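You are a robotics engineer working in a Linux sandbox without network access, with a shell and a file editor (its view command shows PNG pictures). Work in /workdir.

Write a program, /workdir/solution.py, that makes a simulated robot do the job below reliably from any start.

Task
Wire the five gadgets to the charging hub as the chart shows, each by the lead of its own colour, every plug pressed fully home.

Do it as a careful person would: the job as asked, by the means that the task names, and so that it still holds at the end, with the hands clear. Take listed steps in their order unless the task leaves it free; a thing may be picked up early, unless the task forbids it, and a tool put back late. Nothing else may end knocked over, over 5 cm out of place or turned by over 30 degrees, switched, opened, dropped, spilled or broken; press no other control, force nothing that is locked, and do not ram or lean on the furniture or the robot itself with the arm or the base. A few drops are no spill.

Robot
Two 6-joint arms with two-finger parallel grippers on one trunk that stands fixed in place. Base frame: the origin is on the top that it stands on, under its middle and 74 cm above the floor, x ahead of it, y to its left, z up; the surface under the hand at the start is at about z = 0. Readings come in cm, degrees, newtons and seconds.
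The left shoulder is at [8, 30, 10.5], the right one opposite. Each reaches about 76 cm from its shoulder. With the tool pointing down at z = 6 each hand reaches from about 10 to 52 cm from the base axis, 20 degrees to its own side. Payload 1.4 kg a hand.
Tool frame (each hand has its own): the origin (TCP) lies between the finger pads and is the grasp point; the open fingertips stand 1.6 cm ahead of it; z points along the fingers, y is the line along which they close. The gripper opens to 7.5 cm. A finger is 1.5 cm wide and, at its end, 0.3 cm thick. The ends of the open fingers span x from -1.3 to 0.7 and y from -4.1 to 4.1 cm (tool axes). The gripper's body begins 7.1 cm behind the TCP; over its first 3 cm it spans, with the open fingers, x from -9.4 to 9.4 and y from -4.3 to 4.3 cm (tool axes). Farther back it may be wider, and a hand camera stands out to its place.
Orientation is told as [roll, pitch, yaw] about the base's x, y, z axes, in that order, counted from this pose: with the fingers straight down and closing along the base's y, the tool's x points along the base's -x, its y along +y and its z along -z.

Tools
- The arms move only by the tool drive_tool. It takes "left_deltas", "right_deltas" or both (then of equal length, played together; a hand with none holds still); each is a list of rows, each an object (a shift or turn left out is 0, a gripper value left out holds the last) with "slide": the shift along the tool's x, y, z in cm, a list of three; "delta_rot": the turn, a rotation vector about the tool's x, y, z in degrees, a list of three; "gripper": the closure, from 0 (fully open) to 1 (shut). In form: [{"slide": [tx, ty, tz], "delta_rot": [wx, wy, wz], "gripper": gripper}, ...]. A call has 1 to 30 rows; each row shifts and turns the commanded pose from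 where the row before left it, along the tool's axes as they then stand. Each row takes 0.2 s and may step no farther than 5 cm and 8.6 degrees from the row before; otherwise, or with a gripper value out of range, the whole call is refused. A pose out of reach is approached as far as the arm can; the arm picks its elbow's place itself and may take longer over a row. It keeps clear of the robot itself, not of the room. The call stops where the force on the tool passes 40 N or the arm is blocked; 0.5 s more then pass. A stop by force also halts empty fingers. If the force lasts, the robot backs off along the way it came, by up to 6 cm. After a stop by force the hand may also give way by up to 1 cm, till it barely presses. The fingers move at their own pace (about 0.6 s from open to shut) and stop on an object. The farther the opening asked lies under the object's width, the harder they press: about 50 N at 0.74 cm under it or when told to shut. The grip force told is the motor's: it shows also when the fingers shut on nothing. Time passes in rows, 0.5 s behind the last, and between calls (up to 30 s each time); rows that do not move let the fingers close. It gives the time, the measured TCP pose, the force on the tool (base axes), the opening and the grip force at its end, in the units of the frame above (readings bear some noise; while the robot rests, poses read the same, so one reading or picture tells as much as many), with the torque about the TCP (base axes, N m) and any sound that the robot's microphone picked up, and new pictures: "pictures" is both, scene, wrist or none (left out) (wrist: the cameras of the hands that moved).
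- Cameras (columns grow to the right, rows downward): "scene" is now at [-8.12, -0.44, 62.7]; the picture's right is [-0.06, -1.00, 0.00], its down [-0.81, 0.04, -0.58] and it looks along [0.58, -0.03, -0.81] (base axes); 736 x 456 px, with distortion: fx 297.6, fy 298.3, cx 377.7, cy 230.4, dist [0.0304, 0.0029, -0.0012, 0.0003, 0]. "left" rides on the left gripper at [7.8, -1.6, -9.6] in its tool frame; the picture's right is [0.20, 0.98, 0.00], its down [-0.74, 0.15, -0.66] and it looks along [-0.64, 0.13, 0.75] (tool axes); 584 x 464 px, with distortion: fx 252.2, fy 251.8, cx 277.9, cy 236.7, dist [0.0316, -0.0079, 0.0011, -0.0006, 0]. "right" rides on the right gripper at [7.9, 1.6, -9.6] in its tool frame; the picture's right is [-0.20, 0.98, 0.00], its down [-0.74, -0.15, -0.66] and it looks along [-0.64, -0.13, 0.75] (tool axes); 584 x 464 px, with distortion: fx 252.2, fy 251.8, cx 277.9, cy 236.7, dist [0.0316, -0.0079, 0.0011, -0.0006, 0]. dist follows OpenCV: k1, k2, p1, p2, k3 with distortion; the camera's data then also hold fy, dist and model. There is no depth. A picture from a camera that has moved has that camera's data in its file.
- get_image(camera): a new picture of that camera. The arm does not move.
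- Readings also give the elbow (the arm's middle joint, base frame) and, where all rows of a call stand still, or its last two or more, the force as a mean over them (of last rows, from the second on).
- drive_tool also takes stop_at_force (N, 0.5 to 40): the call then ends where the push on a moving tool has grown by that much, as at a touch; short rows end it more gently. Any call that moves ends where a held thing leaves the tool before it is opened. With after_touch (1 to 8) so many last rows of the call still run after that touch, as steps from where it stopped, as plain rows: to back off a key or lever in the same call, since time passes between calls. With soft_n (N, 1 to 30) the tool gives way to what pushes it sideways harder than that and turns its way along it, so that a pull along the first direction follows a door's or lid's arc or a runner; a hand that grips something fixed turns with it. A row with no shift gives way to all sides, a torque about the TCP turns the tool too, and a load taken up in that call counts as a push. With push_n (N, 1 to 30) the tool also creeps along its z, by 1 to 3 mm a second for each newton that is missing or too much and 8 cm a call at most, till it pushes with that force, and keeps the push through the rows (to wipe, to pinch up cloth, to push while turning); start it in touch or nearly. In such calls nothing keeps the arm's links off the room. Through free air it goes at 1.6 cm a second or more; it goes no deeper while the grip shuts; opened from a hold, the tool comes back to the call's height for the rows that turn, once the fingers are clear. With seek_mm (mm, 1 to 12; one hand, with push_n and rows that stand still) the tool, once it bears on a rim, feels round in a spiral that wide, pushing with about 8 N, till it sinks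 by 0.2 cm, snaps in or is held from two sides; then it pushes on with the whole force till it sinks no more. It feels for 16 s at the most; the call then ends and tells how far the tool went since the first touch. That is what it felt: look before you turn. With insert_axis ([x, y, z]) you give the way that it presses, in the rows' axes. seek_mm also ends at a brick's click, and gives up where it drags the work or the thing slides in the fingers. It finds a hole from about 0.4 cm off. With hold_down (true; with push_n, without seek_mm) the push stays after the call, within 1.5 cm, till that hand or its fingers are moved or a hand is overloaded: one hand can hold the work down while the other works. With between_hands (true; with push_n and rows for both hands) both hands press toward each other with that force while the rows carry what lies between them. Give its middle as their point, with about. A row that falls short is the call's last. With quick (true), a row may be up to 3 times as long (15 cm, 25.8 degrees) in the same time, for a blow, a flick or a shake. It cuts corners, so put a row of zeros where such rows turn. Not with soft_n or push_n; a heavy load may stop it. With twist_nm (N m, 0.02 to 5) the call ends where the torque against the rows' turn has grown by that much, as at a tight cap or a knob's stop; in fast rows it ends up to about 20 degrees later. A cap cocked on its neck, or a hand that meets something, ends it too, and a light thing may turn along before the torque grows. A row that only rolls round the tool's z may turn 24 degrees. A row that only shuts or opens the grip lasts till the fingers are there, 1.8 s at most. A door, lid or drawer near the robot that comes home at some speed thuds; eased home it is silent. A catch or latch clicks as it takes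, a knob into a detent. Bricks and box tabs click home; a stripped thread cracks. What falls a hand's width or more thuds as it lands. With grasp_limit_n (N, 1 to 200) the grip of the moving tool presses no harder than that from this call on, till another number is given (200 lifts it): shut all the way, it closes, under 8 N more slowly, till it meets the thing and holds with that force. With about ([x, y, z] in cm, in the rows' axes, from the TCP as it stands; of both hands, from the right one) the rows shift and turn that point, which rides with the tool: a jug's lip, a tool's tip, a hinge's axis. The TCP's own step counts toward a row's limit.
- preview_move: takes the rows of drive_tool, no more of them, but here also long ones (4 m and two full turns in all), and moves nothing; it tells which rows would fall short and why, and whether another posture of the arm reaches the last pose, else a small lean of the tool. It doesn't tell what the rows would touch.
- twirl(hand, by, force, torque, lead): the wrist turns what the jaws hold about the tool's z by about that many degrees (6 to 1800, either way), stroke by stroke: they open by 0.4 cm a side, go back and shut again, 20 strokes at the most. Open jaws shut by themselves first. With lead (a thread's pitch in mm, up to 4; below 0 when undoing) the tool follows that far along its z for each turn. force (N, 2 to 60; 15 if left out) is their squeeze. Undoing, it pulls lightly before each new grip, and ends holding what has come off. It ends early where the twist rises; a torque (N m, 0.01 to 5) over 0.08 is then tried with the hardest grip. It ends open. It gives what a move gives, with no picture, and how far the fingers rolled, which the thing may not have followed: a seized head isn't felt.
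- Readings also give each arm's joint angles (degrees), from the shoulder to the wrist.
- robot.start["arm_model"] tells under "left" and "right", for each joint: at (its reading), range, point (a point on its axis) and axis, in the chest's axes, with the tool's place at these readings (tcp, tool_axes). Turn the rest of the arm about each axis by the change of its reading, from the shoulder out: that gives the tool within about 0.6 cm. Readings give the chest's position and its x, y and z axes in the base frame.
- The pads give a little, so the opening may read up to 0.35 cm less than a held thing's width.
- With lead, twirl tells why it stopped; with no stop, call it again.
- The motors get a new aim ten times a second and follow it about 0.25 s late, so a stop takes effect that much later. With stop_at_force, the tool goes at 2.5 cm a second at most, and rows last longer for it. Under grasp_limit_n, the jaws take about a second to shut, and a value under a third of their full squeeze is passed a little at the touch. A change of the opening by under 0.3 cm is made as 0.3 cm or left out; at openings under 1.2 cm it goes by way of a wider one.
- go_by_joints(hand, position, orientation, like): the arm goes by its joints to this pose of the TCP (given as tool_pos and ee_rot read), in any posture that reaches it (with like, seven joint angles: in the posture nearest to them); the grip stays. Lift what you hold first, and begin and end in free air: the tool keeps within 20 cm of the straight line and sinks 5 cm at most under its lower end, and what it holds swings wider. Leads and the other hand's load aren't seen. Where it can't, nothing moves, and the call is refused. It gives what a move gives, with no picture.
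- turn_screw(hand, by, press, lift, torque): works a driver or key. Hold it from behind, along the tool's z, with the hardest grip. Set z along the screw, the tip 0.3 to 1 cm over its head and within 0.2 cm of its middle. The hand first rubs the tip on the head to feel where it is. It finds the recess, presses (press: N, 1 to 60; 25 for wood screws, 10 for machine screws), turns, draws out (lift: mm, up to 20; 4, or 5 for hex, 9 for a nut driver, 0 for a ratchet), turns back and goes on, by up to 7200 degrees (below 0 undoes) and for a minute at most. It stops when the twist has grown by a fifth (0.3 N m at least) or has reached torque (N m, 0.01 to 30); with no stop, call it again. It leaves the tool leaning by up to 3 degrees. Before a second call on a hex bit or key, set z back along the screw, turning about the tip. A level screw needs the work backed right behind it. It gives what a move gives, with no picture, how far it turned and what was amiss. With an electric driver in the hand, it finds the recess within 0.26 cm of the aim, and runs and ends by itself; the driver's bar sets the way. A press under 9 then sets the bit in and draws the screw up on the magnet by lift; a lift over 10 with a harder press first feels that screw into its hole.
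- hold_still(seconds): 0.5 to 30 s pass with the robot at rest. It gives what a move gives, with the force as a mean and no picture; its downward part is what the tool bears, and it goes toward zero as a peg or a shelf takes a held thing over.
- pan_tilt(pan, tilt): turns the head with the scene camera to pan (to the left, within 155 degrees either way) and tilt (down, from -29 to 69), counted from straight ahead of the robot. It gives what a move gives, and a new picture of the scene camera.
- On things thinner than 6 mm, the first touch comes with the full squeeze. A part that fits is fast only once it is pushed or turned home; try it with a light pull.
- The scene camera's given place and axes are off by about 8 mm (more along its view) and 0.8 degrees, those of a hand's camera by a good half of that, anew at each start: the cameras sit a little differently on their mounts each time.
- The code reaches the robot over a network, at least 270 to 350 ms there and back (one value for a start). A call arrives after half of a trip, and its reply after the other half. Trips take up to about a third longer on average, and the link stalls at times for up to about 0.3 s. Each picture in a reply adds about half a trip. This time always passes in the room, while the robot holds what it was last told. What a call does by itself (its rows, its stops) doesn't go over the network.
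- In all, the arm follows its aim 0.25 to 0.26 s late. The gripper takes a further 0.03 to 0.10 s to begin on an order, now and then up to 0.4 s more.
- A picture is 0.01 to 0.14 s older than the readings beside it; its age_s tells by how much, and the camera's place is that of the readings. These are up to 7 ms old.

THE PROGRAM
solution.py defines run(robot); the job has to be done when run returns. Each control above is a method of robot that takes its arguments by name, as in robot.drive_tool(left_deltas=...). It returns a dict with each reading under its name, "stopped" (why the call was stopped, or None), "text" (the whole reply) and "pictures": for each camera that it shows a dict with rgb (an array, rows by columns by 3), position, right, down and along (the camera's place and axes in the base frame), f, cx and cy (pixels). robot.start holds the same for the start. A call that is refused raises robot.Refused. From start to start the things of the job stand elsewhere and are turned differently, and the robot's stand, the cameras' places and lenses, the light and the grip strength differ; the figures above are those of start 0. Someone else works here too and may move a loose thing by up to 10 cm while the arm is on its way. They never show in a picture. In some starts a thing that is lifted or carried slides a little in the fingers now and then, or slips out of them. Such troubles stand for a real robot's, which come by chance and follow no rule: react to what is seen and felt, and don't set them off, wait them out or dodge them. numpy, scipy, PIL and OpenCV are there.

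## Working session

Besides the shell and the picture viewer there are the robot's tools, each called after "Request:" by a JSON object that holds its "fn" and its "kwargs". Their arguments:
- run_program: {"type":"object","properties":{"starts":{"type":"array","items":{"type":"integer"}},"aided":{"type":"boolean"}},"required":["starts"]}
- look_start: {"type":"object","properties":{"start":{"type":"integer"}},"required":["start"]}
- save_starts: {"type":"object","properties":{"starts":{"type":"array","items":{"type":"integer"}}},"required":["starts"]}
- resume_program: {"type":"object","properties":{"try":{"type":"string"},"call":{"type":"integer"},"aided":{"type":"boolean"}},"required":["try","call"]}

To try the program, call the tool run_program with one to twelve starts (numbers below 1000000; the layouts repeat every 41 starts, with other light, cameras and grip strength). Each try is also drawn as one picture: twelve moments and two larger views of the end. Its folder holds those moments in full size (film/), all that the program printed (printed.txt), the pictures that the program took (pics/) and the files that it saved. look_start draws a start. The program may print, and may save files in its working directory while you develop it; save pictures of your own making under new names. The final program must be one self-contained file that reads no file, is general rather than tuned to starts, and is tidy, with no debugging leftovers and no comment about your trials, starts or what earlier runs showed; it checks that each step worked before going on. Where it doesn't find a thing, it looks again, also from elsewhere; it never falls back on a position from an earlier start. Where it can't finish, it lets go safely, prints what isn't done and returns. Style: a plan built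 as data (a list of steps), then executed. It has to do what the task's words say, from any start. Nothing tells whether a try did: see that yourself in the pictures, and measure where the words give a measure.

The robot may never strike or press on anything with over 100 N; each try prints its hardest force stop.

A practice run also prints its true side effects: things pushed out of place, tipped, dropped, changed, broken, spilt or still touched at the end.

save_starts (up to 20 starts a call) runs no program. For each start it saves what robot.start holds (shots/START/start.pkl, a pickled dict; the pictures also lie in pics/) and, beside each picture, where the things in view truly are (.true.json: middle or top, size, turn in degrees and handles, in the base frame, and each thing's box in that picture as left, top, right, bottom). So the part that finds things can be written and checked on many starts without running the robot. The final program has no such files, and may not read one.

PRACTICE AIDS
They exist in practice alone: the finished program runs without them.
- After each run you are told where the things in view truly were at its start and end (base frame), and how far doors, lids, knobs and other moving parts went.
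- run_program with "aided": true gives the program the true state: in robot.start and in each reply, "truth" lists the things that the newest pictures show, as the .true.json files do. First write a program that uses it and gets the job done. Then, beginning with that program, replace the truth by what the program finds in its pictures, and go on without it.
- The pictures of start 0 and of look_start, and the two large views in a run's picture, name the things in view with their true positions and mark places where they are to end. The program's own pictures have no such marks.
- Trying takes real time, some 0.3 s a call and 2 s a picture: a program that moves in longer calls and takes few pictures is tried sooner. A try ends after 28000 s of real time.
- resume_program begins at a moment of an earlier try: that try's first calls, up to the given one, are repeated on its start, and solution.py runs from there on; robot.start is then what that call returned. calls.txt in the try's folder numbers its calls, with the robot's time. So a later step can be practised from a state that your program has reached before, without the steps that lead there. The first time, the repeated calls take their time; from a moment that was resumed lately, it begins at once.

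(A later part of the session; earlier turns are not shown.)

```bash
cd /workdir && cat parts/p7_gadgets.py parts/p6_station.py
```

```text
# ---------------------------------------------------------------- standing the gadgets against the rail

# From the hub outward on either side: each gadget, and how far from the hub's middle it may stand.
ROWS = {1: (("blue", 20.0), ("red", 30.5)), -1: (("white", 21.0), ("yellow", 30.5), ("green", 40.5))}
# How each may be taken: the thickness between the fingers, the height of the TCP, the hand's headings and its tilts.
FROM_ABOVE = (90, -90), (0, 15, 30, 42)
FROM_ROUND = (0, 15, -15, 30, -30, 45, -45, 60, -60, 75, -75, 90, -90), (65,)
HOLDS = {"red": [(6.0, 6.4, *FROM_ABOVE)],
         "white": [(6.5, 8.9, *FROM_ABOVE)],
         "blue": [(5.5, 12.9, (0,), (65, 50)), (0.7, 13.3, *FROM_ABOVE)],  # its handle, by the ends or by the sides
         "yellow": [(6.2, 7.4, *FROM_ROUND)],
         "green": [(6.6, 7.4, *FROM_ROUND)]}
FARTHEST_SOCKET = 73.4  # to the side
LIFT = 1.8
PUSH_TILT = 45
FINGER_FRONT = np.array([-1.3, 0, 1.6])
FINGER_HEEL = np.array([0.7, 0, 1.6])


def face_middle(body, pose):
    return placed(np.array([-body.depth / 2, 0, 0]), pose)


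def squared_y(body, pose):
    """Where a gadget comes to stand when a push on its face has turned it square."""
    return 0.7 * face_middle(body, pose)[1] + 0.3 * pose[1]


def slots(station):
    """A place at the rail for each gadget: within reach of its lead and of an arm, and as near as can be to where it stands."""
    places = {}
    for side, row in ROWS.items():
        edge = HUB.width / 2 + HUB_TAB
        too_far = max(side * station.hub[1] + row[-1][1] - FARTHEST_SOCKET, 0)
        for colour, farthest in row:
            body = GADGETS[colour]
            out = side * (squared_y(body, station.gadgets[colour]) - station.hub[1])
            out = max(min(out, farthest - too_far), edge + 0.7 + body.width / 2)
            places[colour] = np.array([rail_x(station.hub) - body.depth / 2, station.hub[1] + side * out, 0])
            edge = out + body.width / 2
    return places


def stands_at(station, colour, slot, leeway=1.0):
    """Whether a gadget stands in its slot.  Once it has been pushed there, that counts for more than the head's measure."""
    leeway += 0.6 * min(station.pushes[colour], 2)
    return (abs(station.gadgets[colour] - slot) < leeway * np.array([0.5, 0.8, 2.5])).all()


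def outline_points(body, pose, heights=(0, 5.8)):
    corners = body_hull(body, pose)[[0, 2, 6, 4]]
    return np.vstack([np.linspace(a, b, 5, endpoint=False) + z * UP
                      for a, b in zip(corners, np.roll(corners, -1, 0)) for z in heights])


def room_for(station, colour, pose):
    """The gap that a gadget would have to the other gadgets and the hub at this pose."""
    points = outline_points(GADGETS[colour], pose)
    hub = (*station.hub, HUB.depth / 2, HUB.width / 2 + HUB_TAB + 0.2, HUB.height)
    return Room.gaps(np.c_[points, np.zeros(len(points))], (hub, *station.room(without=[colour]).boxes[2:])).min()


def tool_at(pose, hold, rise=0.0):
    """The tool's pose for a hold, which is given in the frame of a thing at this pose."""
    return placed(hold[0], pose) + rise * UP, rz(pose[2]) @ hold[1]


def drawn_back(pose, by):
    return pose[0] - by * pose[1][:, 2], pose[1]


def gadget_holds(colour):
    for thickness, height, headings, tilts in HOLDS[colour]:
        for tilt, heading in itertools.product(tilts, headings):
            yield (height * UP - (0.008 if colour == "blue" else 0.015) * tilt * along(heading), aim(heading, tilt)), thickness


def way_out(arm, pose, room, opening):
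    """The nearest pose, back from a grip and maybe with the wrist eased, at which the open hand is clear of the room."""
    for by, ease in itertools.product((5, 7, 9, 11), (0, 10, 20)):
        place, axes = drawn_back(pose, by)
        clear = place, turn(-ease * along(bearing(place - arm_base(arm.hand)) + 90)) @ axes
        if arm.reaches([clear], room, 0.8, opening):
            return clear
    return None


def plan_carry(station, colour, goal):
    """How a gadget can be carried to a goal: the arm, the hold, its thickness, the first and last pose and the path.  Or None."""
    pose, body, room = station.gadgets[colour], GADGETS[colour], station.room(without=[colour])
    for (hold, thickness), arm in itertools.product(gadget_holds(colour), station.arms):
        opening = min(OPENING, thickness + 3)
        if not arm.reaches([drawn_back(tool_at(place, hold), by) for place in (pose, goal) for by in (0, 3)], room, 0.3, opening):
            continue
        ends = [way_out(arm, tool_at(place, hold), replace(room, boxes=(*room.boxes, box_round(body, place))), opening)
                for place in (pose, goal)]
        if all(ends):
            points = (outline_points(body, (0, 0, 0), (0, 5.8, min(body.height, 12))) - hold[0]) @ hold[1]
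            loaded = replace(room, load=tuple(np.c_[points, np.zeros(len(points))]))
            path = arm.level_route(tool_at(pose, hold, LIFT), tool_at(goal, hold, LIFT), loaded, thickness, (0, RAIL_HEIGHT))
            if path:
                return arm, hold, thickness, *ends, path
    return None


def check_gadget(station, arm, colour):
    """Makes sure with the hand's camera that a gadget still stands there; gives its place as seen."""
    pose = station.gadgets[colour]
    view, hidden = arm.look()
    others = [(HUB, station.hub), *((GADGETS[name], place) for name, place in station.gadgets.items())]
    nearer = [body_hull(body, place) for body, place in others if distance(place, view.position) < distance(pose, view.position) - 3]
    hidden = hidden | covered(view, nearer + [rail_solid(station.hub)] * bool(pose[0] > rail_x(station.hub)))
    values = evidence(colour_shares(view, pose, 20), colour) * ~hidden
    outline, solids = Outline(view, values), GADGETS[colour].solids
    if colour == "white" and view.position[2] > 14:  # in the shade, a white side takes on the table's colour
        solids = [top_of(solid) for solid in solids]
    seen = (covered(view, [placed(solid, pose) for solid in solids]) & ~hidden).sum() + 1
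    place, share = best_fit(lambda p: sum(outline.total(placed(solid, (*p, pose[2]))) for solid in solids) / seen
                            - 0.05 * distance(p, pose) ** 2, pose[:2], (0.7, 0.7))
    note("check_gadget", colour, place - pose[:2], round(share, 2), seen)  #DEV
    if seen > 500 and (share < 0.25 or distance(place, pose) > 1.8):
        raise Trouble(f"the {GADGETS[colour].name} is no longer where it was")
    return np.array([*place, pose[2]])


def carry_gadget(station, colour, goal, arm, hold, thickness, before, after, path):
    pose, opening = station.gadgets[colour], min(OPENING, thickness + 3)
    taken = tool_at(pose, hold)
    arm.travel(arm.model.joints(*before), station.room(), opening=opening, look=True)
    seen = check_gadget(station, arm, colour)
    if colour not in station.measured:
        across = taken[1][:, 1]
        taken = taken[0] + across * ((seen - pose) @ across), taken[1]
    arm.settle(*drawn_back(taken, 3), within=0.15, step=1.5)
    arm.move(*taken, step=1.0)
    arm.grip(0)
    note("gadget width", arm.opening, arm.pose[0] - taken[0])  #DEV
    if abs(arm.opening - thickness) > 0.6:
        raise Trouble(f"the {GADGETS[colour].name} was missed")
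    middle = (5 * UP - hold[0]) @ hold[1]
    weight = 3.0
    for _ in range(3):
        arm.move(taken[0] + LIFT * UP, taken[1], push=(weight * UP, middle), step=1.0)
        weight = np.clip(arm.exerted(UP, middle), 0, 14)
        note("weight", weight, arm.pose[0] - taken[0])  #DEV
    arm.follow(path, push=(weight * UP, middle), step=1.5)
    if arm.opening < thickness - 0.6:
        raise Trouble(f"the {GADGETS[colour].name} has slipped")
    put = tool_at(goal, hold)
    arm.move(*put, push=(0 * UP, middle), step=0.6)
    arm.grip(opening)
    station.gadgets[colour], station.pushes[colour] = goal, 0
    arm.move(*drawn_back(put, 3), step=1.5)
    arm.move(*after, step=2.0)


def pushing_pose(x, y, rise=0.0):
    """The tool's pose with the front of its fingertips at this place."""
    axes = aim(0, PUSH_TILT)
    return np.array([x, y, 2.7 + rise]) - axes @ FINGER_FRONT, axes


def plan_push(station, colour, slot, leeway):
    """An arm that can push a gadget straight back into its slot, and the place to begin at, or None."""
    pose, body = station.gadgets[colour], GADGETS[colour]
    if abs(squared_y(body, pose) - slot[1]) > 0.4 * leeway ** 2 or abs(pose[2]) > 18 * leeway or pose[0] > slot[0] + 1:
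        return None
    if min(room_for(station, colour, place) for place in np.linspace(pose, slot, 6)) < -0.3 * leeway ** 2:
        return None
    start = np.array([body_hull(body, pose)[:, 0].min() - 2, face_middle(body, pose)[1]])
    poses = [pushing_pose(*start - [1, 0], 5), *(pushing_pose(*place) for place in np.linspace(start, face_middle(body, slot)[:2], 4))]
    for arm in sorted(station.arms, key=lambda arm: distance(arm_base(arm.hand), slot)):
        if arm.reaches(poses, station.room(without=[colour]), 0.1, 4.5):
            return arm, start
    return None


def push_gadget(station, colour, slot, arm, start):
    """Pushes a gadget with two fingertips till its back lies flat against the rail."""
    body = GADGETS[colour]
    x, y, _ = face_middle(body, slot)
    arm.travel(arm.model.joints(*pushing_pose(*start - [1, 0], 5)), station.room(), opening=min(body.width - 2.8, 6.5), look=True)
    check_gadget(station, arm, colour)
    arm.move(*pushing_pose(*start))
    arm.move(*pushing_pose(x, y), push=(0 * UP, FINGER_FRONT), step=0.7)
    arm.move(*pushing_pose(x, y), push=(9 * along(0), FINGER_FRONT), step=0.5, still=1)
    note("pushed", arm.pose[0] - pushing_pose(x, y)[0], arm.exerted(along(0), FINGER_FRONT))  #DEV
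    station.gadgets[colour] = slot
    station.pushes[colour] += 1
    arm.follow(arm.straight(pushing_pose(x - 4, y, 1)) + [arm.model.joints(*pushing_pose(x - 5, y, 4))])


def astray(station, places):
    """The gadgets that are not in their slots.  One that has its plug counts only if it stands well out from the rail."""
    return [colour for colour, place in places.items() if not stands_at(station, colour, place)
            and ((colour, "gadget") not in station.plugged or station.gadgets[colour][0] < place[0] - 4)]


def next_push(station, places, leeway=1.0):
    """A gadget that can be pushed into its slot, the slot and the plan.  Or None."""
    for colour in astray(station, places):
        plan = plan_push(station, colour, places[colour], leeway)
        if plan:
            return colour, places[colour], *plan
    return None


def next_carry(station, places):
    """A gadget that can be set down before its slot, the nearer the better, that goal and the plan.  Or None."""
    for gap, colour in itertools.product((1.0, 4.0, 11.0, 15.0), astray(station, places)):
        pose, goal = station.gadgets[colour], places[colour] - [gap, 0, 0]
        in_line = abs(squared_y(GADGETS[colour], pose) - goal[1]) < 0.4 and abs(pose[2]) < 4
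        if room_for(station, colour, goal) > 0.2 and not (in_line and goal[0] - 5 < pose[0] < places[colour][0] + 1):
            plan = plan_carry(station, colour, goal)
            if plan:
                return colour, goal, *plan
    return None


def stand_gadgets(station, colours=tuple(GADGETS)):
    """Stands gadgets square against the rail, so that the rail takes the push of their plugs."""
    clearings, moves = 0, dict.fromkeys(GADGETS, 0)
    while max(moves.values()) < 6:
        survey_plugs(station)
        places = {colour: place for colour, place in slots(station).items() if colour in colours}
        note("slots", places)  #DEV
        if not astray(station, places):
            return
        push = next_push(station, places)
        carry = None if push else next_carry(station, places)
        if carry:
            colour, goal = carry[:2]
            if clearings < 4 and clear_way(station, [box_round(GADGETS[colour], place) for place in (goal, places[colour])]):
                clearings += 1
                continue
            note("CARRY", colour, station.gadgets[colour], goal, carry[2].hand, carry[3][1][:, 2])  #DEV
            carry_gadget(station, *carry)
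            moves[colour] += 1
        push = push or next_push(station, places, 1.0 if carry else 2.2)
        if not (push or carry):
            break
        while push:
            note("PUSH", push[0], station.gadgets[push[0]], push[1], push[2].hand)  #DEV
            push_gadget(station, *push)
            moves[push[0]] += 1
            push = next_push(station, places)
    raise Trouble("the gadgets do not stand against the rail")

# ---------------------------------------------------------------- the robot and what it knows

# Calibration poses: (swing from the hub's bearing, reach, height, heading against the swing, tilt).
TOUR = [(0, 26, 27, 0, 30), (-25, 32, 23, 35, 28), (0, 38, 23, 0, 22), (20, 33, 23, -35, 28), (10, 26, 20, -15, 35),
        (18, 24, 11, -45, 38), (0, 23, 9, 0, 42), (0, 23, 14, 0, 12), (-22, 24, 11, 45, 38), (-12, 28, 21, -15, 35),
        (8, 30, 31, 15, 48)]


class Station:
    def __init__(self, robot):
        self.robot, self.reply = robot, robot.start
        self.arms = [Arm(self, hand) for hand in SIDE]
        self.head = HeadModel()
        self.snaps, self.pops = 0, 0  # how often a plug was heard to go home and to come loose
        self.hub, self.wall, self.ports = None, None, None
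        self.gadgets = {}  # colour -> pose
        self.measured = set()  # the gadgets whose pose was read off their lettering
        self.pushes = dict.fromkeys(GADGETS, 0)  # how often each was pushed against the rail
        self.plugged = []  # (colour, end), where the end is "hub" or "gadget"
        self.identified = {}  # colour -> (end, place) of a plug that the fingers have told from the other by its width
        self.misses = []  # (colour, place) where the fingers failed to take a plug or a cord
        self.on_top = None  # the lead that was laid out last
        self.second_look = None  # (colour, where the head saw it, its pose from close by) of a plug on which the cameras differ
        self.loose = {}  # colour -> end -> pose of the plugs that lie on the table
        self.scene = None

    def call(self, name, **arguments):
        try:
            self.reply = getattr(self.robot, name)(**arguments)
        except self.robot.Refused as refusal:
            raise Trouble(f"the robot refused {name}: {refusal}") from refusal
        heard = " ".join(re.findall(r"heard: (.*)", self.reply["text"]))
        self.snaps, self.pops = self.snaps + heard.count("snap"), self.pops + heard.count("pop")
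        return self.reply

    def other(self, arm):
        return self.arms[arm is self.arms[0]]

    def room(self, without=(), grow=0.0, **options):
        """The obstacles as they stand now, but for the gadgets of these colours."""
        rail = rail_x(self.hub)
        boxes = [box_round(HUB, self.hub, grow),
                 (rail + 0.5, self.hub[1], 0, 0.5 + grow, 50, RAIL_HEIGHT + grow),
                 (rail + 29, self.hub[1], 0, 5, 150, 100)]
        boxes += [(rail + front + 10, self.hub[1] - 4, 0, 10 + grow, 23 + grow, top) for front, top in ((4, 14), (9, 24), (14, 42))]
        boxes += [box_round(GADGETS[colour], pose, grow) for colour, pose in self.gadgets.items() if colour not in without]
        return Room(tuple(boxes), self.wall - grow, **options)

    def head_view(self, pan, tilt):
        picture = self.call("pan_tilt", pan=float(pan), tilt=float(tilt))["pictures"]["scene"]
        return View(picture, self.head.camera(picture))

    def pan_to_hub(self):
        return bearing([self.hub[0] - 4, self.hub[1] - 4])

    def fold_arms(self):
        """Lifts both hands straight out from between the things and parks them."""
        for arm in self.arms:
            arm.drive([arm.q + [0, -20, 5, 0, 0, 0], READY])
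            arm.fold()

    def find_hub(self):
        for pan in (self.reply["head pan, tilt"][0], 15, 45, -15):
            view = self.head_view(pan, 55)
            shares = colour_shares(view, view.on_level(view.lens[:2, 2], 0)[0], 30)
            self.hub = find_body(view, evidence(shares, "dark"), HUB, (35, 60), (-25, 65))
            if self.hub is not None:
                shift, fit = face_shift([(view, np.zeros(view.rgb.shape[:2], bool))], HUB_TOP, self.hub, 7, 7)
                self.hub += shift * (fit > 0.5)
                self.wall = find_wall(view, shares, self.hub)
                return
        raise Trouble("the hub is nowhere to be seen")

    def read_chart(self):
        for swing, tilt in ((0, 30), (-12, 22), (12, 35)):
            view = self.head_view(self.pan_to_hub() + swing, tilt)
            self.ports = read_chart(view, colour_shares(view, self.hub, 30), self.hub)
            if self.ports:
                return
        raise Trouble("the chart cannot be read")

    def look_round(self, swing=0, tilt=55):
        """A head view, the pixels that the robot hides in it, and its colours."""
        view = self.head_view(self.pan_to_hub() + swing, tilt)
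        robot = [drum(4.5, 0, 25), *(solid for arm in self.arms for solid in arm.solids(arm.q, arm.opening))]
        return view, covered(view, robot, 1), colour_shares(view, self.hub - [15, 0, 0], 25)

    def survey(self):
        """Parks the arms and finds the gadgets with the head camera."""
        for arm in self.arms:
            arm.park(self.room())
        snap(self)  #DEV
        for swing, tilt in ((0, 55), (-20, 48), (20, 48)):
            self.scene = view, hidden, shares = self.look_round(swing, tilt)
            found = {colour: find_gadget(view, shares, colour, self.hub) for colour in GADGETS}
            if all(pose is not None for pose in found.values()):
                break
        self.gadgets.update({colour: pose for colour, pose in found.items() if pose is not None})
        if len(self.gadgets) < len(GADGETS):
            raise Trouble("a gadget is nowhere to be seen")
        self.measured = set()
        for colour, pose in self.gadgets.items():
            nearer = [placed(solid, place) for other, place in self.gadgets.items() if place[0] < pose[0] - 4
                      for solid in GADGETS[other].solids]
            body, unseen = GADGETS[colour], hidden | covered(view, nearer)
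            alike = [pose + [0, 0, by] for by in (-90, 90) if body.depth == body.width and abs(pose[2] + by) < 70]
            pose, fit = max((locate(view, unseen, body, guess) for guess in (pose, *alike)), key=lambda found: found[1])
            note("  gadget", colour, pose, round(fit, 2), self.gadgets[colour] - pose)  #DEV
            if fit > 0.45:
                self.gadgets[colour] = pose
                self.measured.add(colour)
            elif fit > 0.3:  # enough to tell the face from a blank side
                self.gadgets[colour][2] += 90 * round((pose[2] - self.gadgets[colour][2]) / 90)

    def calibrate(self):
        """Shows each hand's camera the scene from many postures and fits the arms' errors to the pictures."""
        self.survey()
        room = self.room(grow=2.5, floor=2.5)
        pictures = [self.head_view(self.pan_to_hub() + swing, tilt).picture for swing, tilt in ((-20, 57), (0, 35), (15, 55))]
        shots = [(self.head, picture, picture) for picture in pictures]
        for arm in self.arms:
            toward = np.clip(bearing(self.hub - arm_base(arm.hand)), -48, 48)
            for swing, reach, height, heading, tilt in TOUR:
                place = arm_base(arm.hand) * [1, 1, 0] + reach * along(toward + swing)
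                goals = [arm.model.joints(place + (height + rise) * UP, aim(toward + swing + heading, tilt))
                         for rise in (0, 5, 10)]
                goals = [q for q in goals if q is not None and room.clearance(arm, q, OPENING) > 1.5]
                if goals:
                    arm.travel(goals[0], room, look=True)
                    shots.append((arm.model, arm.q, arm.look()[0].picture))
            arm.park(room)
        agreeing = calibrate(shots)
        note("calibrated", agreeing, *(m.errors for m in (self.head, *(a.model for a in self.arms))))  #DEV
        for arm in self.arms:
            if sum(count > 40 for count, shot in zip(agreeing, shots) if shot[0] is arm.model) < 5:
                raise Trouble(f"too few pictures of the {arm.hand} hand agree")
        views = [View(picture, model.camera(at)) for model, at, picture in shots]
        looks = [(view, np.zeros(view.rgb.shape[:2], bool)) for view in views if view.position[2] > 22]
        shift, fit = face_shift(looks, HUB_TOP, self.hub, 7, 7)
        note("hub", self.hub + shift, shift, fit)  #DEV
        if fit < 0.25:
            raise Trouble("the hub's lettering cannot be made out")
        self.hub, self.wall = self.hub + shift, self.wall + shift[1]

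    def let_go(self):
        """Sets down whatever a hand holds and lifts the hand clear."""
        for arm in self.arms:
            if not arm.parked and self.hub is not None:
                with contextlib.suppress(Trouble):
                    arm.let_go(self.room(floor=-5))

    def socket(self, colour, end):
        """The body that takes this end of a lead, its pose, and the socket's place."""
        if end == "hub":
            body, pose, offset = HUB, self.hub, PORT_OFFSETS[self.ports[colour]]
        else:
            body, pose, offset = GADGETS[colour], self.gadgets[colour], 0
        return body, pose, placed(np.array([-body.depth / 2, offset, SOCKET_HEIGHT]), pose)
```

```bash
cd /workdir && cat parts/p5_motion.py; cat ev.py lg.py hv.py
```

```text
# ---------------------------------------------------------------- moving the arms

PARKED = np.array([0, -35, 70, 28, 0, 0.0])  # reared up, out of the head camera's way
READY = np.array([0, -20, 85, 70, 0, 0.0])
OPENING = 7.5
FRICTION = np.array([0.42, 0.6, 0.7, 0.62, 0.55, 0.52])  # the lead that a joint needs to move at all
LINK_RADII = (4.0, 4.8, 3.6, 4.0)
# The hand as balls (x, y, z, radius) in the tool's axes; a finger's y counts outward from its pad.
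FINGER = np.array([(0.7, 0.1, 1.6, 0), (-1.3, 0.1, 1.6, 0), (-2.2, 0.4, -0.5, 0), (-3.6, 0.6, -2.6, 0), (-6, 0.8, -4.8, 0),
                   (0.7, 0, -1.5, 0), (0.7, 1.6, -1.7, 0), (0.7, 3.2, -5, 0), (-3, 3, -6, 0)])
PALM = np.array([(x, y, z, 0) for x in (-9.4, -6, -2.7, 0.6) for y in (-4.3, -1.5, 1.5, 4.3) for z in (-7.1, -10)]
                + [(-4.4, 0, -12, 3.3), (-4.4, 0, -15.5, 3.3), (3.5, 0, -12, 1.2)])
BALL = np.array([v / np.linalg.norm(v) for v in itertools.product((-1, 0, 1), repeat=3) if any(v)])
TRUNK = (0, 0, 0, 4.5, 4.5, 70)
ARM_BASES = [(x, 30 * side, 0, *size) for side in (1, -1) for x, *size in ((7, 6, 6, 15.5), (6, 5.3, 11.5, 6))]


@dataclass(frozen=True)
class Room:
    """What a moving arm has to keep clear of."""
    boxes: tuple  # (x, y, heading, half depth, half width, height), standing on the table
    wall: float
    floor: float = 0.0
    load: tuple = ()  # balls in the tool's axes for what the hand holds

    @staticmethod
    def gaps(balls, boxes):
        boxes = np.array(boxes, float)
        offset = balls[:, None, :2] - boxes[:, :2]
        cosine, sine = np.cos(np.radians(boxes[:, 2])), np.sin(np.radians(boxes[:, 2]))
        beyond = np.stack([abs(offset[..., 0] * cosine + offset[..., 1] * sine) - boxes[:, 3],
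                           abs(offset[..., 1] * cosine - offset[..., 0] * sine) - boxes[:, 4],
                           balls[:, None, 2] - boxes[:, 5]])
        return np.linalg.norm(np.maximum(beyond, 0), axis=0) + np.minimum(beyond.max(0), 0) - balls[:, 3:]

    def clearance(self, arm, q, opening):
        corners, axes = arm.model.links(q)
        hand = np.vstack([(FINGER + [0, opening / 2, 0, 0]) * [1, side, 1, 1] for side in (1, -1)]
                         + [PALM, [*arm.model.mount[0], 1.8], *self.load])
        hand[:, :3] = corners[-1] + (hand[:, :3] + TCP_FROM_WRIST) @ axes.T
        links = np.vstack([np.c_[np.linspace(a, b, count), np.full(count, radius)]
                           for a, b, radius, count in zip(corners, corners[1:], LINK_RADII, (6, 2, 7, 3))])
        outward = np.cross(corners[-1] - corners[-2], along(q[0] + 90)) / WRIST
        balls = np.vstack([hand, links[3:], [*corners[-1] + 5.3 * outward, 3.8]])  # the last is the wrist's motor
        own_arm = np.linalg.norm(hand[:, None, :3] - links[:5, :3], axis=2) - hand[:, 3:] - links[:5, 3]
        body = min(self.gaps(balls, [TRUNK]).min(), self.gaps(hand, ARM_BASES).min(), own_arm.min()) - arm.shyness
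        return min(self.gaps(balls, self.boxes).min(), body,
                   (self.wall - balls[:, 1] - balls[:, 3]).min(), (balls[:, 2] - balls[:, 3]).min() - self.floor)


def box_round(body, pose, grow=0.0):
    return (*pose, body.depth / 2 + grow, body.width / 2 + grow, body.height + grow)


def joint_line(start, goal, step=3.0):
    count = int(abs(goal - start).max() / step) + 1
    return [start + (goal - start) * k / count for k in range(1, count + 1)]


class Arm:
    """One arm.  Its soft joints trail the command, so it is told a learned lead beyond each goal."""

    def __init__(self, station, hand):
        self.station, self.hand = station, hand
        self.model = ArmModel(hand, station.reply)
        self.told = self.q
        self.lead = {1: FRICTION.copy(), -1: -FRICTION}
        self.parked = False
        self.shyness = 0.0  # a further gap to the robot's body, which grows whenever the robot balks at a move
        self.rest_height = 0.0  # the height of the TCP at which what it holds stands on the table

    @property
    def q(self):
        return read_joints(self.station.reply, self.hand)

    @property
    def pose(self):
        return self.model.tool(self.q)

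    @property
    def opening(self):
        return self.station.reply[self.hand + "_width"]

    @property
    def force(self):
        return np.array(self.station.reply[self.hand + "_wrist_force"])

    @property
    def middle_lead(self):
        return (self.lead[1] + self.lead[-1]) / 2

    def solids(self, q, opening):
        """Convex solids that cover the arm in a picture."""
        corners, axes = self.model.links(q)
        tcp = corners[-1] + axes @ TCP_FROM_WRIST
        hand = [(FINGER[:, :3] + [0, opening / 2, 0]) * [1, side, 1] for side in (1, -1)] + [block(-9.4, 0.9, 9.4, -10, -5.6)]
        return [tcp + part @ axes.T for part in hand] + [
            np.vstack([a + radius * BALL, b + radius * BALL])
            for a, b, radius in zip([corners[0] * [1, 1, 0], *corners], [*corners, tcp - 13 * axes[:, 2]], (6, *LINK_RADII, 4))]

    def row(self, start, goal):
        """The row that leads from one joint command to another, and its size in cm."""
        (position, axes), (new_position, new_axes) = forward(self.hand, start), forward(self.hand, goal)
        slide, twist = axes.T @ (new_position - position), turn_vector(axes.T @ new_axes)
        return {"slide": slide.tolist(), "delta_rot": twist.tolist()}, max(np.linalg.norm(slide), np.linalg.norm(twist) / 1.72)

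    def rows_through(self, commands, step):
        """Rows of at most this step (or, for 0, one a command) through these joint commands, and the command after each."""
        fine = [self.told]
        for command in commands:
            single = not step and self.row(fine[-1], command)[1] < 4.95
            fine += [command] if single else joint_line(fine[-1], command, 0.3 * min(step, 3) or 2.5)
        rows, last = [], fine[0]
        for q, ahead in zip(fine[1:], [*fine[2:], None]):
            if ahead is None or self.row(last, ahead)[1] > step:
                rows.append((self.row(last, q)[0], q))
                last = q
        return rows

    def drive(self, commands, step=4.5, opening=None, still=0, look=False):
        """Plays joint commands."""
        rows = self.rows_through(commands, step)
        rows += [({}, rows[-1][1] if rows else self.told)] * max(still + look, not rows)
        if opening is not None:
            rows[0] = {**rows[0][0], "gripper": float(np.clip(1 - opening / OPENING, 0, 1))}, rows[0][1]
        while rows:
            batch, rows = rows[:30], rows[30:]
            reply = self.station.call("drive_tool", **{self.hand + "_deltas": [row for row, _ in batch]},
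                                      pictures="wrist" if look and not rows else "none")
            self.told = batch[-1][1]
            note(self.hand[0], len(batch), np.round(self.pose[0], 2), np.round(self.told - self.q, 1), self.force, self.opening)  #DEV
            if reply["stopped"] or "as far as the arm can" in reply["text"]:
                for arm in self.station.arms:
                    arm.told = arm.q
                self.shyness += 0.8 * ("meet the robot's body" in reply["text"] and self.shyness < 2)
                raise Trouble(f"the {self.hand} arm stopped: {reply['stopped'] or 'it fell short'}")

    def grip(self, opening):
        self.drive([], opening=opening)
        self.rest_height = self.pose[0][2]

    def look(self):
        """What the hand's camera shows now, and the pixels that the hand itself hides."""
        pictures = self.station.reply.get("pictures") or {}
        if self.hand not in pictures:
            pictures = self.station.robot.get_image(camera=self.hand)["pictures"]
        view = View(pictures[self.hand], self.model.camera(self.q))
        return view, covered(view, self.solids(self.q, self.opening)[:3], 3)

    def follow(self, path, push=None, **options):
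        """Goes along a path of joint readings, with the lead that each joint's way of moving needs.

        The push is a force that the tool is to exert meanwhile, and the point of the tool where it acts.
        """
        commands, last, way = [], self.q, np.zeros(6)
        for q in path:
            way = np.where(abs(q - last) > 0.06, np.sign(q - last), way)
            last = np.where(abs(q - last) > 0.06, q, last)
            commands.append(q + self.lead[1] * (1 + way) / 2 + self.lead[-1] * (1 - way) / 2
                            + (self.model.lead_for_force(q, *push) if push else 0))
        self.drive(commands, **options)
        if not push:
            surprise = np.clip(path[-1] - self.q, -0.6, 0.6)
            for sign in (1, -1):
                self.lead[sign] = np.clip(self.lead[sign] + surprise * np.where(way == sign, 0.7, 0.3), -2.5, 2.5)

    def exerted(self, direction, point):
        """The force along a direction that the joints' lag behind their command stands for."""
        unit = self.model.lead_for_force(self.q, direction, point)
        return (self.told - self.q - self.middle_lead) @ unit / (unit @ unit)

    def straight(self, goal, start=None, step=1.0):
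        """The joint path of a straight move to a pose, or None if it leaves the arm's reach."""
        start = start or self.pose
        twist = turn_vector(start[1].T @ goal[1])
        count = int(max(np.linalg.norm(goal[0] - start[0]), np.linalg.norm(twist) / 3) / step) + 1
        path = [self.model.joints(start[0] + (goal[0] - start[0]) * k / count, start[1] @ turn(twist * k / count))
                for k in range(1, count + 1)]
        path = [q for k, q in enumerate(path, 1) if q is not None or 2 < k or k == count]  # it may begin at a joint's limit
        return None if any(q is None for q in path) else path

    def move(self, position, axes=None, **options):
        path = self.straight((position, self.pose[1] if axes is None else axes))
        if path is None:
            raise Trouble(f"the {self.hand} arm cannot reach that far")
        self.follow(path, **options)

    def settle(self, position, axes, within=0.08, **options):
        """Moves to a pose and corrects what the friction leaves."""
        for _ in range(3):
            self.move(position, axes, **options)
            if np.linalg.norm(self.pose[0] - position) < within:
                break

    def is_clear(self, path, room, margin, opening=None):
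        opening = self.opening if opening is None else opening
        return path is not None and all(room.clearance(self, q, opening) > margin for q in path[::-1])

    def route(self, start, goal, room, opening):
        """A joint path that keeps clear of the room: direct, by way of raised poses, or by a detour."""
        at_ends = min(room.clearance(self, q, opening) - 0.2 for q in (start, goal))

        def raised(q):
            position, axes = self.model.tool(q)
            lifts = [self.model.joints(position + rise * UP, axes) for rise in (14, 8, 4)]
            return [[]] + [[lift] for lift in lifts if lift is not None][:1] + [[np.r_[q[0], READY[1:]]]]

        detours = np.random.default_rng(0).uniform([-70, -35, 60, 30, -30, -60], [70, 20, 120, 80, 30, 60], (60, 1, 6))
        ways = [[start, *stops, goal] for stops in (*(a + b for a in raised(start) for b in raised(goal)), *detours)]
        for margin, stops in itertools.product((1.5, 0.4), ways):
            path = [q for a, b in zip(stops, stops[1:]) for q in joint_line(a, b)]
            if self.is_clear(path, room, min(margin, at_ends), opening):
                return path
        raise Trouble(f"the {self.hand} arm has no free way")

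    def level_route(self, start, goal, room, opening, rises):
        """A path of straight moves that keeps what the hand holds level and low, or None."""
        ends = [self.model.joints(*pose) for pose in (start, goal)]
        if any(q is None for q in ends):
            return None
        margin = min(0.6, *(room.clearance(self, q, opening) - 0.15 for q in ends))
        asides = [np.array([x, y, 0.0]) for x, y in ((0, 0), (-4, 0), (-9, 0), (-15, 0), (7, 0), (0, 7), (0, -7))]
        ways = [[start, (start[0] + a + rise * UP, start[1]), (goal[0] + b + rise * UP, goal[1]), goal]
                for rise in rises for a in asides for b in asides[:4]]
        for stops in sorted(ways, key=lambda way: sum(np.linalg.norm(b[0] - a[0]) for a, b in zip(way, way[1:]))):
            legs = [self.straight(b, a) for a, b in zip(stops, stops[1:])]
            if all(self.is_clear(leg, room, margin, opening) for leg in legs):
                return sum(legs, [])
        return None

    def reaches(self, poses, room, margin, opening):
        joints = [self.model.joints(*pose) for pose in poses]
        return all(q is not None for q in joints) and self.is_clear(joints, room, margin, opening)

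    def travel(self, goal, room, opening=None, **options):
        """Goes to these joint readings through free air."""
        if goal is None:
            raise Trouble(f"the {self.hand} arm cannot reach that far")
        self.station.other(self).park(room)
        if self.parked:
            self.parked = False
            self.drive([READY])
        self.follow(self.route(self.q, goal, room, max(self.opening, opening or 0)), opening=opening, **options)

    def let_go(self, room):
        position, axes = self.pose
        if self.station.reply[self.hand + "_gripper_force"] > 5:
            with contextlib.suppress(Trouble):
                self.move(position * [1, 1, 0] + self.rest_height * UP, axes, step=1.0)
        self.grip(min(self.opening + 1.6, OPENING))
        position, axes = self.pose
        margin = min(0, room.clearance(self, self.q, self.opening)) - 0.1
        for shift in (7 * UP, -9 * axes[:, 2], 2 * UP - 6 * along(0)):
            path = self.straight((position + shift, axes))
            if self.is_clear(path, room, margin):
                with contextlib.suppress(Trouble):
                    return self.follow(path, step=2.0)

    def fold(self):
        """Goes from near READY to PARKED.  The move by joints leaves the command exactly known again."""
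        position, axes = forward(self.hand, READY)
        orientation = Rotation.from_matrix(axes @ DOWN).as_euler("xyz", degrees=True)
        self.station.call("go_by_joints", hand=self.hand, position=position.tolist(), orientation=orientation.tolist())
        self.told = READY
        self.drive([PARKED])
        self.parked = True

    def park(self, room):
        if not self.parked:
            self.drive(self.route(self.q, READY, room, self.opening))
            self.fold()
import sys,re,glob
"ev.py run [from to]: only steps and troubles"
r=sorted(glob.glob('/workdir/runs/'+sys.argv[1]))[-1]; n=0
lo,hi=(int(sys.argv[2]),int(sys.argv[3])) if len(sys.argv)>3 else (0,1e9)
for l in open(r+'/log.txt'):
    m=re.match(r'#(\d+) t=(\S+)',l)
    if m: n=int(m[1])
    if not lo<=n<=hi: continue
    l=re.sub(r'array|np.float64| +(?= )','',l.rstrip()).replace('the ','')
    if m and '##' in l: print(n,'  ',l.split('##')[1][:110])
    elif re.match(r'STEP plug|STEP check|TROUBLE|TUG|LAY|STRETCH|DRAW OFF|RELAY|CARRY|TAKE|AGAIN|  raise',l): print(n,l[:110])
import sys,re,glob
"lg.py run [from to]: without numbers only the events; with numbers every line of these calls"
r=sorted(glob.glob('/workdir/runs/'+sys.argv[1]))[-1]; n=0; t=''
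ev=len(sys.argv)<3 or sys.argv[-1]=='e'
lo,hi=(int(sys.argv[2]),int(sys.argv[3])) if len(sys.argv)>3 else (0,1e9)
for l in open(r+'/log.txt'):
    l=re.sub(r"(, )?'[^']*stops so far[^']*'",'',l).replace('## []','')
    m=re.match(r'#(\d+) t=(\S+)',l)
    if m: n=int(m[1]); t=m[2] if m[2]!='None' else t
    if not lo<=n<=hi: continue
    if not ev:
        if not (m and len(l.split())==2): print(n,re.sub(r'array|np.float64| +(?= )','',l.rstrip())[:200])
    elif not (m and '##' not in l) and not re.match(r'[lr] \d|  |SNAP |down|slots',l): print(n,re.sub(r'array|np.float64| +(?= )','',l.rstrip())[:170])
"hv.py out-cols scale run:call ... : crops of pictures; call may be 'sN' = Nth head picture at/after call N"
from dbg import *
import sys
ims=[];C={}
for a in sys.argv[3:]:
    r,n=a.split(':'); r=r if '_' in r else f'0*_start{r}'; R=C.get(r) or C.setdefault(r,Replay(r))
    if n[0]=='s': n=next((i for i,c in R.pics() if c=='scene' and i>=int(n[1:])),[i for i,c in R.pics() if c=='scene'][-1]); im=cv2.resize(R.img(n)[100:380,130:630],None,fx=1.6,fy=1.6,interpolation=cv2.INTER_CUBIC)
    else: n=next(i for i,c in R.pics() if i>=int(n)); im=R.img(n).copy()
    cv2.putText(im,f"{a.split(':')[0]}:{n}",(5,20),0,.7,(0,0,255),2); ims.append(im)
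mont(ims,'v/a.png',int(sys.argv[1]),float(sys.argv[2]))
```

```bash
cd /workdir && python3 ev.py 028_start167 180 410 | head -70; tail -3 runs/028_start167/printed.txt
```

```text
183     ['heard: snap']
186 STEP plug red lead into pocket radio
190 TAKE red gadget [33.33 41.57 67.94] left
207     ['heard: snap']
210 STEP plug red lead into port 3
214 TAKE red hub [29.04 43.08 68.33] left
231     ['heard: snap']
234 STEP plug green lead into mosquito trap
238 TAKE green gadget [ 33.09 -26.65 79.64] right
254     ['heard: snap']
257 STEP plug green lead into port 4
261 TAKE green hub [ 30.61 -13.41 69.43] right
278     ['heard: snap']
281 STEP plug white lead into wifi router
285 TAKE white gadget [28.72 12.46 76.28] right
291 TROUBLE this is white plug for hub
294 STEP plug white lead into wifi router
298 TROUBLE no hand can get at white plug for gadget
298 STEP plug white lead into wifi router
299 TROUBLE no hand can get at white plug for gadget
299 STEP plug white lead into wifi router
300 TROUBLE no hand can get at white plug for gadget
300 STEP plug white lead into port 5
301 TAKE white hub [28.68 12.56 83.61] right
315     ['heard: snap']
318 STEP plug white lead into wifi router
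322 TROUBLE no hand can get at white plug for gadget
322 STEP plug white lead into wifi router
323 TROUBLE no hand can get at white plug for gadget
323 STEP plug white lead into wifi router
324 TROUBLE no hand can get at white plug for gadget
324 STEP plug white lead into wifi router
325 TROUBLE no hand can get at white plug for gadget
325 STEP plug yellow lead into emergency lantern
326 LAY yellow gadget [ 25.87 -33.87 226.02] right 0 {'gadget': ([ 36.32, -15.12, 9.31]), 'hub': ([ 36.42, -10.51,
343 TAKE yellow gadget [ 35.85 -19.89 -9.91] right
359     ['heard: snap']
362 STEP plug yellow lead into port 2
366 TAKE yellow hub [ 38.36 -16.01 -12.9 ] left
383     ['heard: snap']
386 STEP check that every plug is home
390 STEP plug in leads that arch over a gadget
391 STEP plug white lead into wifi router
392 TROUBLE no hand can get at white plug for gadget
392 STEP plug white lead into wifi router
393 TROUBLE no hand can get at white plug for gadget
393 STEP plug white lead into wifi router
394 TROUBLE no hand can get at white plug for gadget
394 STEP plug white lead into wifi router
395 TROUBLE no hand can get at white plug for gadget
395 STEP check that every plug is home
396 STEP plug in leads that arch over a gadget
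397 STEP plug white lead into wifi router
398 TROUBLE no hand can get at white plug for gadget
398 STEP plug white lead into wifi router
399 TROUBLE no hand can get at white plug for gadget
399 STEP plug white lead into wifi router
400 TROUBLE no hand can get at white plug for gadget
400 STEP plug white lead into wifi router
401 TROUBLE no hand can get at white plug for gadget
401 STEP check that every plug is home
Not done: plug the white lead into the wifi router
```

```bash
cd /workdir && python3 ev.py 028_start170 0 330 | head -80
```

```text
43 STEP plug in leads that arch over a gadget
63 CARRY blue [42.15 23.78 -4.89] [46.19 25.58 0. ] left [ 0.91 0. -0.42]
87 CARRY white [ 37.17 4.23 -17.45] [47.19 -6.82 0. ] left [ 0. -0.67 -0.74]
113 CARRY green [ 59.38 -29.72 -30.31] [ 46.04 -28.17 0. ] right [ 0.64 0.64 -0.42]
115 TROUBLE mosquito trap is no longer where it was
121 CARRY green [ 59.35 -29.68 -30.31] [ 46.04 -28.13 0. ] right [ 0.64 0.64 -0.42]
123 TROUBLE mosquito trap is no longer where it was
129 CARRY green [ 59.36 -29.67 -30.19] [ 46.04 -28.13 0. ] right [ 0.64 0.64 -0.42]
131 TROUBLE mosquito trap is no longer where it was
137 CARRY green [ 59.36 -29.67 -30.39] [ 46.04 -28.14 0. ] right [ 0.64 0.64 -0.42]
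139 TROUBLE mosquito trap is no longer where it was
141 STEP plug green lead into mosquito trap
146 CARRY green [ 59.28 -29.66 -31.11] [ 46.04 -28.14 0. ] right [ 0.64 0.64 -0.42]
155 CARRY green [ 59.38 -29.71 -30.25] [ 46.04 -28.16 0. ] right [ 0.64 0.64 -0.42]
163 TROUBLE no arm gets at gadget's socket for green lead
163 STEP plug green lead into mosquito trap
165 CARRY green [ 59.3 -29.67 -31.11] [ 46.04 -28.14 0. ] right [ 0.64 0.64 -0.42]
174 CARRY green [ 59.36 -29.7 -30.22] [ 46.04 -28.15 0. ] right [ 0.64 0.64 -0.42]
182 TROUBLE no arm gets at gadget's socket for green lead
182 STEP plug green lead into mosquito trap
184 CARRY green [ 59.38 -29.7 -30.42] [ 46.04 -28.14 0. ] right [ 0.64 0.64 -0.42]
193 CARRY green [ 59.29 -29.6 -31.13] [ 46.04 -28.15 0. ] right [ 0.64 0.64 -0.42]
201 TROUBLE no arm gets at gadget's socket for green lead
201 STEP plug green lead into mosquito trap
203 CARRY green [ 59.29 -29.67 -31.09] [ 46.04 -28.13 0. ] right [ 0.64 0.64 -0.42]
212 CARRY green [ 59.37 -29.72 -30.31] [ 46.04 -28.16 0. ] right [ 0.64 0.64 -0.42]
220 TROUBLE no arm gets at gadget's socket for green lead
220 STEP plug green lead into port 4
221 TAKE green hub [32.48 -8.34 57.84] right
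237     ['heard: snap']
240 STEP plug green lead into mosquito trap
245 CARRY green [ 59.36 -29.69 -30.28] [ 46.04 -28.15 0. ] right [ 0.64 0.64 -0.42]
254 CARRY green [ 59.37 -29.72 -30.31] [ 46.04 -28.17 0. ] right [ 0.64 0.64 -0.42]
262 TROUBLE no arm gets at gadget's socket for green lead
262 STEP plug green lead into mosquito trap
264 CARRY green [ 59.38 -29.69 -30.3 ] [ 46.04 -28.14 0. ] right [ 0.64 0.64 -0.42]
273 CARRY green [ 59.29 -29.65 -31.16] [ 46.04 -28.15 0. ] right [ 0.64 0.64 -0.42]
281 TROUBLE no arm gets at gadget's socket for green lead
281 STEP plug green lead into mosquito trap
283 CARRY green [ 59.28 -29.65 -31.14] [ 46.04 -28.13 0. ] right [ 0.64 0.64 -0.42]
292 CARRY green [ 59.29 -29.6 -31.13] [ 46.04 -28.13 0. ] right [ 0.64 0.64 -0.42]
300 TROUBLE no arm gets at gadget's socket for green lead
300 STEP plug green lead into mosquito trap
302 CARRY green [ 59.38 -29.72 -30.31] [ 46.04 -28.17 0. ] right [ 0.64 0.64 -0.42]
311 CARRY green [ 59.28 -29.67 -31.11] [ 46.04 -28.14 0. ] right [ 0.64 0.64 -0.42]
319 TROUBLE no arm gets at gadget's socket for green lead
319 STEP plug white lead into wifi router
320 TAKE white gadget [34.03 17.66 64.3 ] right
```

```bash
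cd /workdir && grep -h "check_gadget" runs/028_start170/log.txt | head -8; grep -h "check_gadget green" runs/02[568]*/log.txt | sort | uniq | awk '{print}' | head -60; python3 hv.py 2 1.0 028_start170:s112 028_start170:115 028_start167:s322 028_start167:s395
```

```text
check_gadget red [0.51 0.39] 0.33 14213
check_gadget yellow [ 0.43 -0.08] 0.64 9771
check_gadget blue [-0.03 -0.03] 0.93 20682
check_gadget blue [-0.05  0.26] 0.87 12670
check_gadget white [-0.16 -0.6 ] 0.78 4145
check_gadget white [0.55 0.08] 0.87 12227
check_gadget green [ 0.1  -0.28] 0.09 16543
check_gadget green [ 0.16 -0.33] 0.07 17383
check_gadget green [ 0.01 -0.26] 0.08 16521
check_gadget green [ 0.01 -0.29] 0.04 17742
check_gadget green [ 0.03 -0.22] 0.55 26889
check_gadget green [ 0.03 -0.23] 0.07 15524
check_gadget green [ 0.05 -0.28] 0.05 16825
check_gadget green [ 0.06 -0.27] 0.09 15999
check_gadget green [ 0.07 -0.32] 0.09 16928
check_gadget green [ 0.09 -0.25] 0.13 15162
check_gadget green [ 0.09 -0.27] 0.09 16554
check_gadget green [ 0.09 -0.33] 0.05 17155
check_gadget green [ 0.1  -0.25] 0.07 16330
check_gadget green [ 0.1  -0.28] 0.09 16543
check_gadget green [ 0.1  -0.28] 0.11 14848
check_gadget green [ 0.11 -0.26] 0.06 16384
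check_gadget green [ 0.11 -0.29] 0.05 17691
check_gadget green [ 0.12 -0.33] 0.08 16563
check_gadget green [ 0.13 -0.29] 0.07 16119
check_gadget green [ 0.13 -0.32] 0.04 16680
check_gadget green [ 0.14 -0.29] 0.04 16051
check_gadget green [ 0.15 -0.36] 0.05 17409
check_gadget green [ 0.15 -0.36] 0.06 16823
check_gadget green [ 0.16 -0.31] 0.11 15150
check_gadget green [ 0.16 -0.33] 0.07 15795
check_gadget green [ 0.16 -0.33] 0.07 17383
check_gadget green [ 0.16 -0.35] 0.06 17468
check_gadget green [ 0.18 -0.33] 0.07 17124
check_gadget green [ 0.18 -0.34] 0.1 15829
check_gadget green [ 0.18 -0.39] 0.06 16984
check_gadget green [ 0.18 -0.39] 0.07 16805
check_gadget green [ 0.19 -0.28] 0.07 16212
check_gadget green [ 0.21 -0.35] 0.05 16591
check_gadget green [ 0.22 -0.06] 0.29 13248
check_gadget green [ 0.22 -0.32] 0.04 17866
check_gadget green [ 0.22 -0.34] 0.06 17461
check_gadget green [ 0.23 -0.37] 0.08 16480
check_gadget green [ 0.23 -0.42] 0.41 25459
check_gadget green [ 0.24 -0.33] 0.04 16508
check_gadget green [ 0.24 -0.37] 0.04 17353
check_gadget green [ 0.25 -0.08] 0.3 12566
check_gadget green [ 0.25 -0.1 ] 0.59 13011
check_gadget green [ 0.28 -0.19] 0.56 27090
check_gadget green [ 0.28 -0.36] 0.01 16798
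check_gadget green [ 0.31 -0.39] -0.01 15601
check_gadget green [ 0.32 -0.36] 0.01 16344
check_gadget green [ 0.34 -0.2 ] 0.59 12567
check_gadget green [ 0.34 -0.21] 0.61 14373
check_gadget green [ 0.37 -0.19] 0.36 19594
check_gadget green [ 0.38 -0.12] 0.6 14354
check_gadget green [ 0.38 -0.17] 0.61 13013
check_gadget green [ 0.39 -0.04] 0.63 13822
check_gadget green [ 0.39 -0.18] 0.36 15972
check_gadget green [ 0.39 -0.3 ] 0.64 27152
check_gadget green [ 0.39 -0.31] 0.54 23492
check_gadget green [ 0.41 -0.14] 0.51 11364
check_gadget green [ 0.41 -0.17] 0.61 13769
check_gadget green [ 0.41 -0.2 ] 0.54 13928
check_gadget green [ 0.42 -0.07] 0.58 14140
check_gadget green [ 0.44 -0.17] 0.68 12979
check_gadget green [ 0.44 -0.3 ] 0.65 28832
check_gadget green [ 0.46 -0.07] 0.55 12563
```

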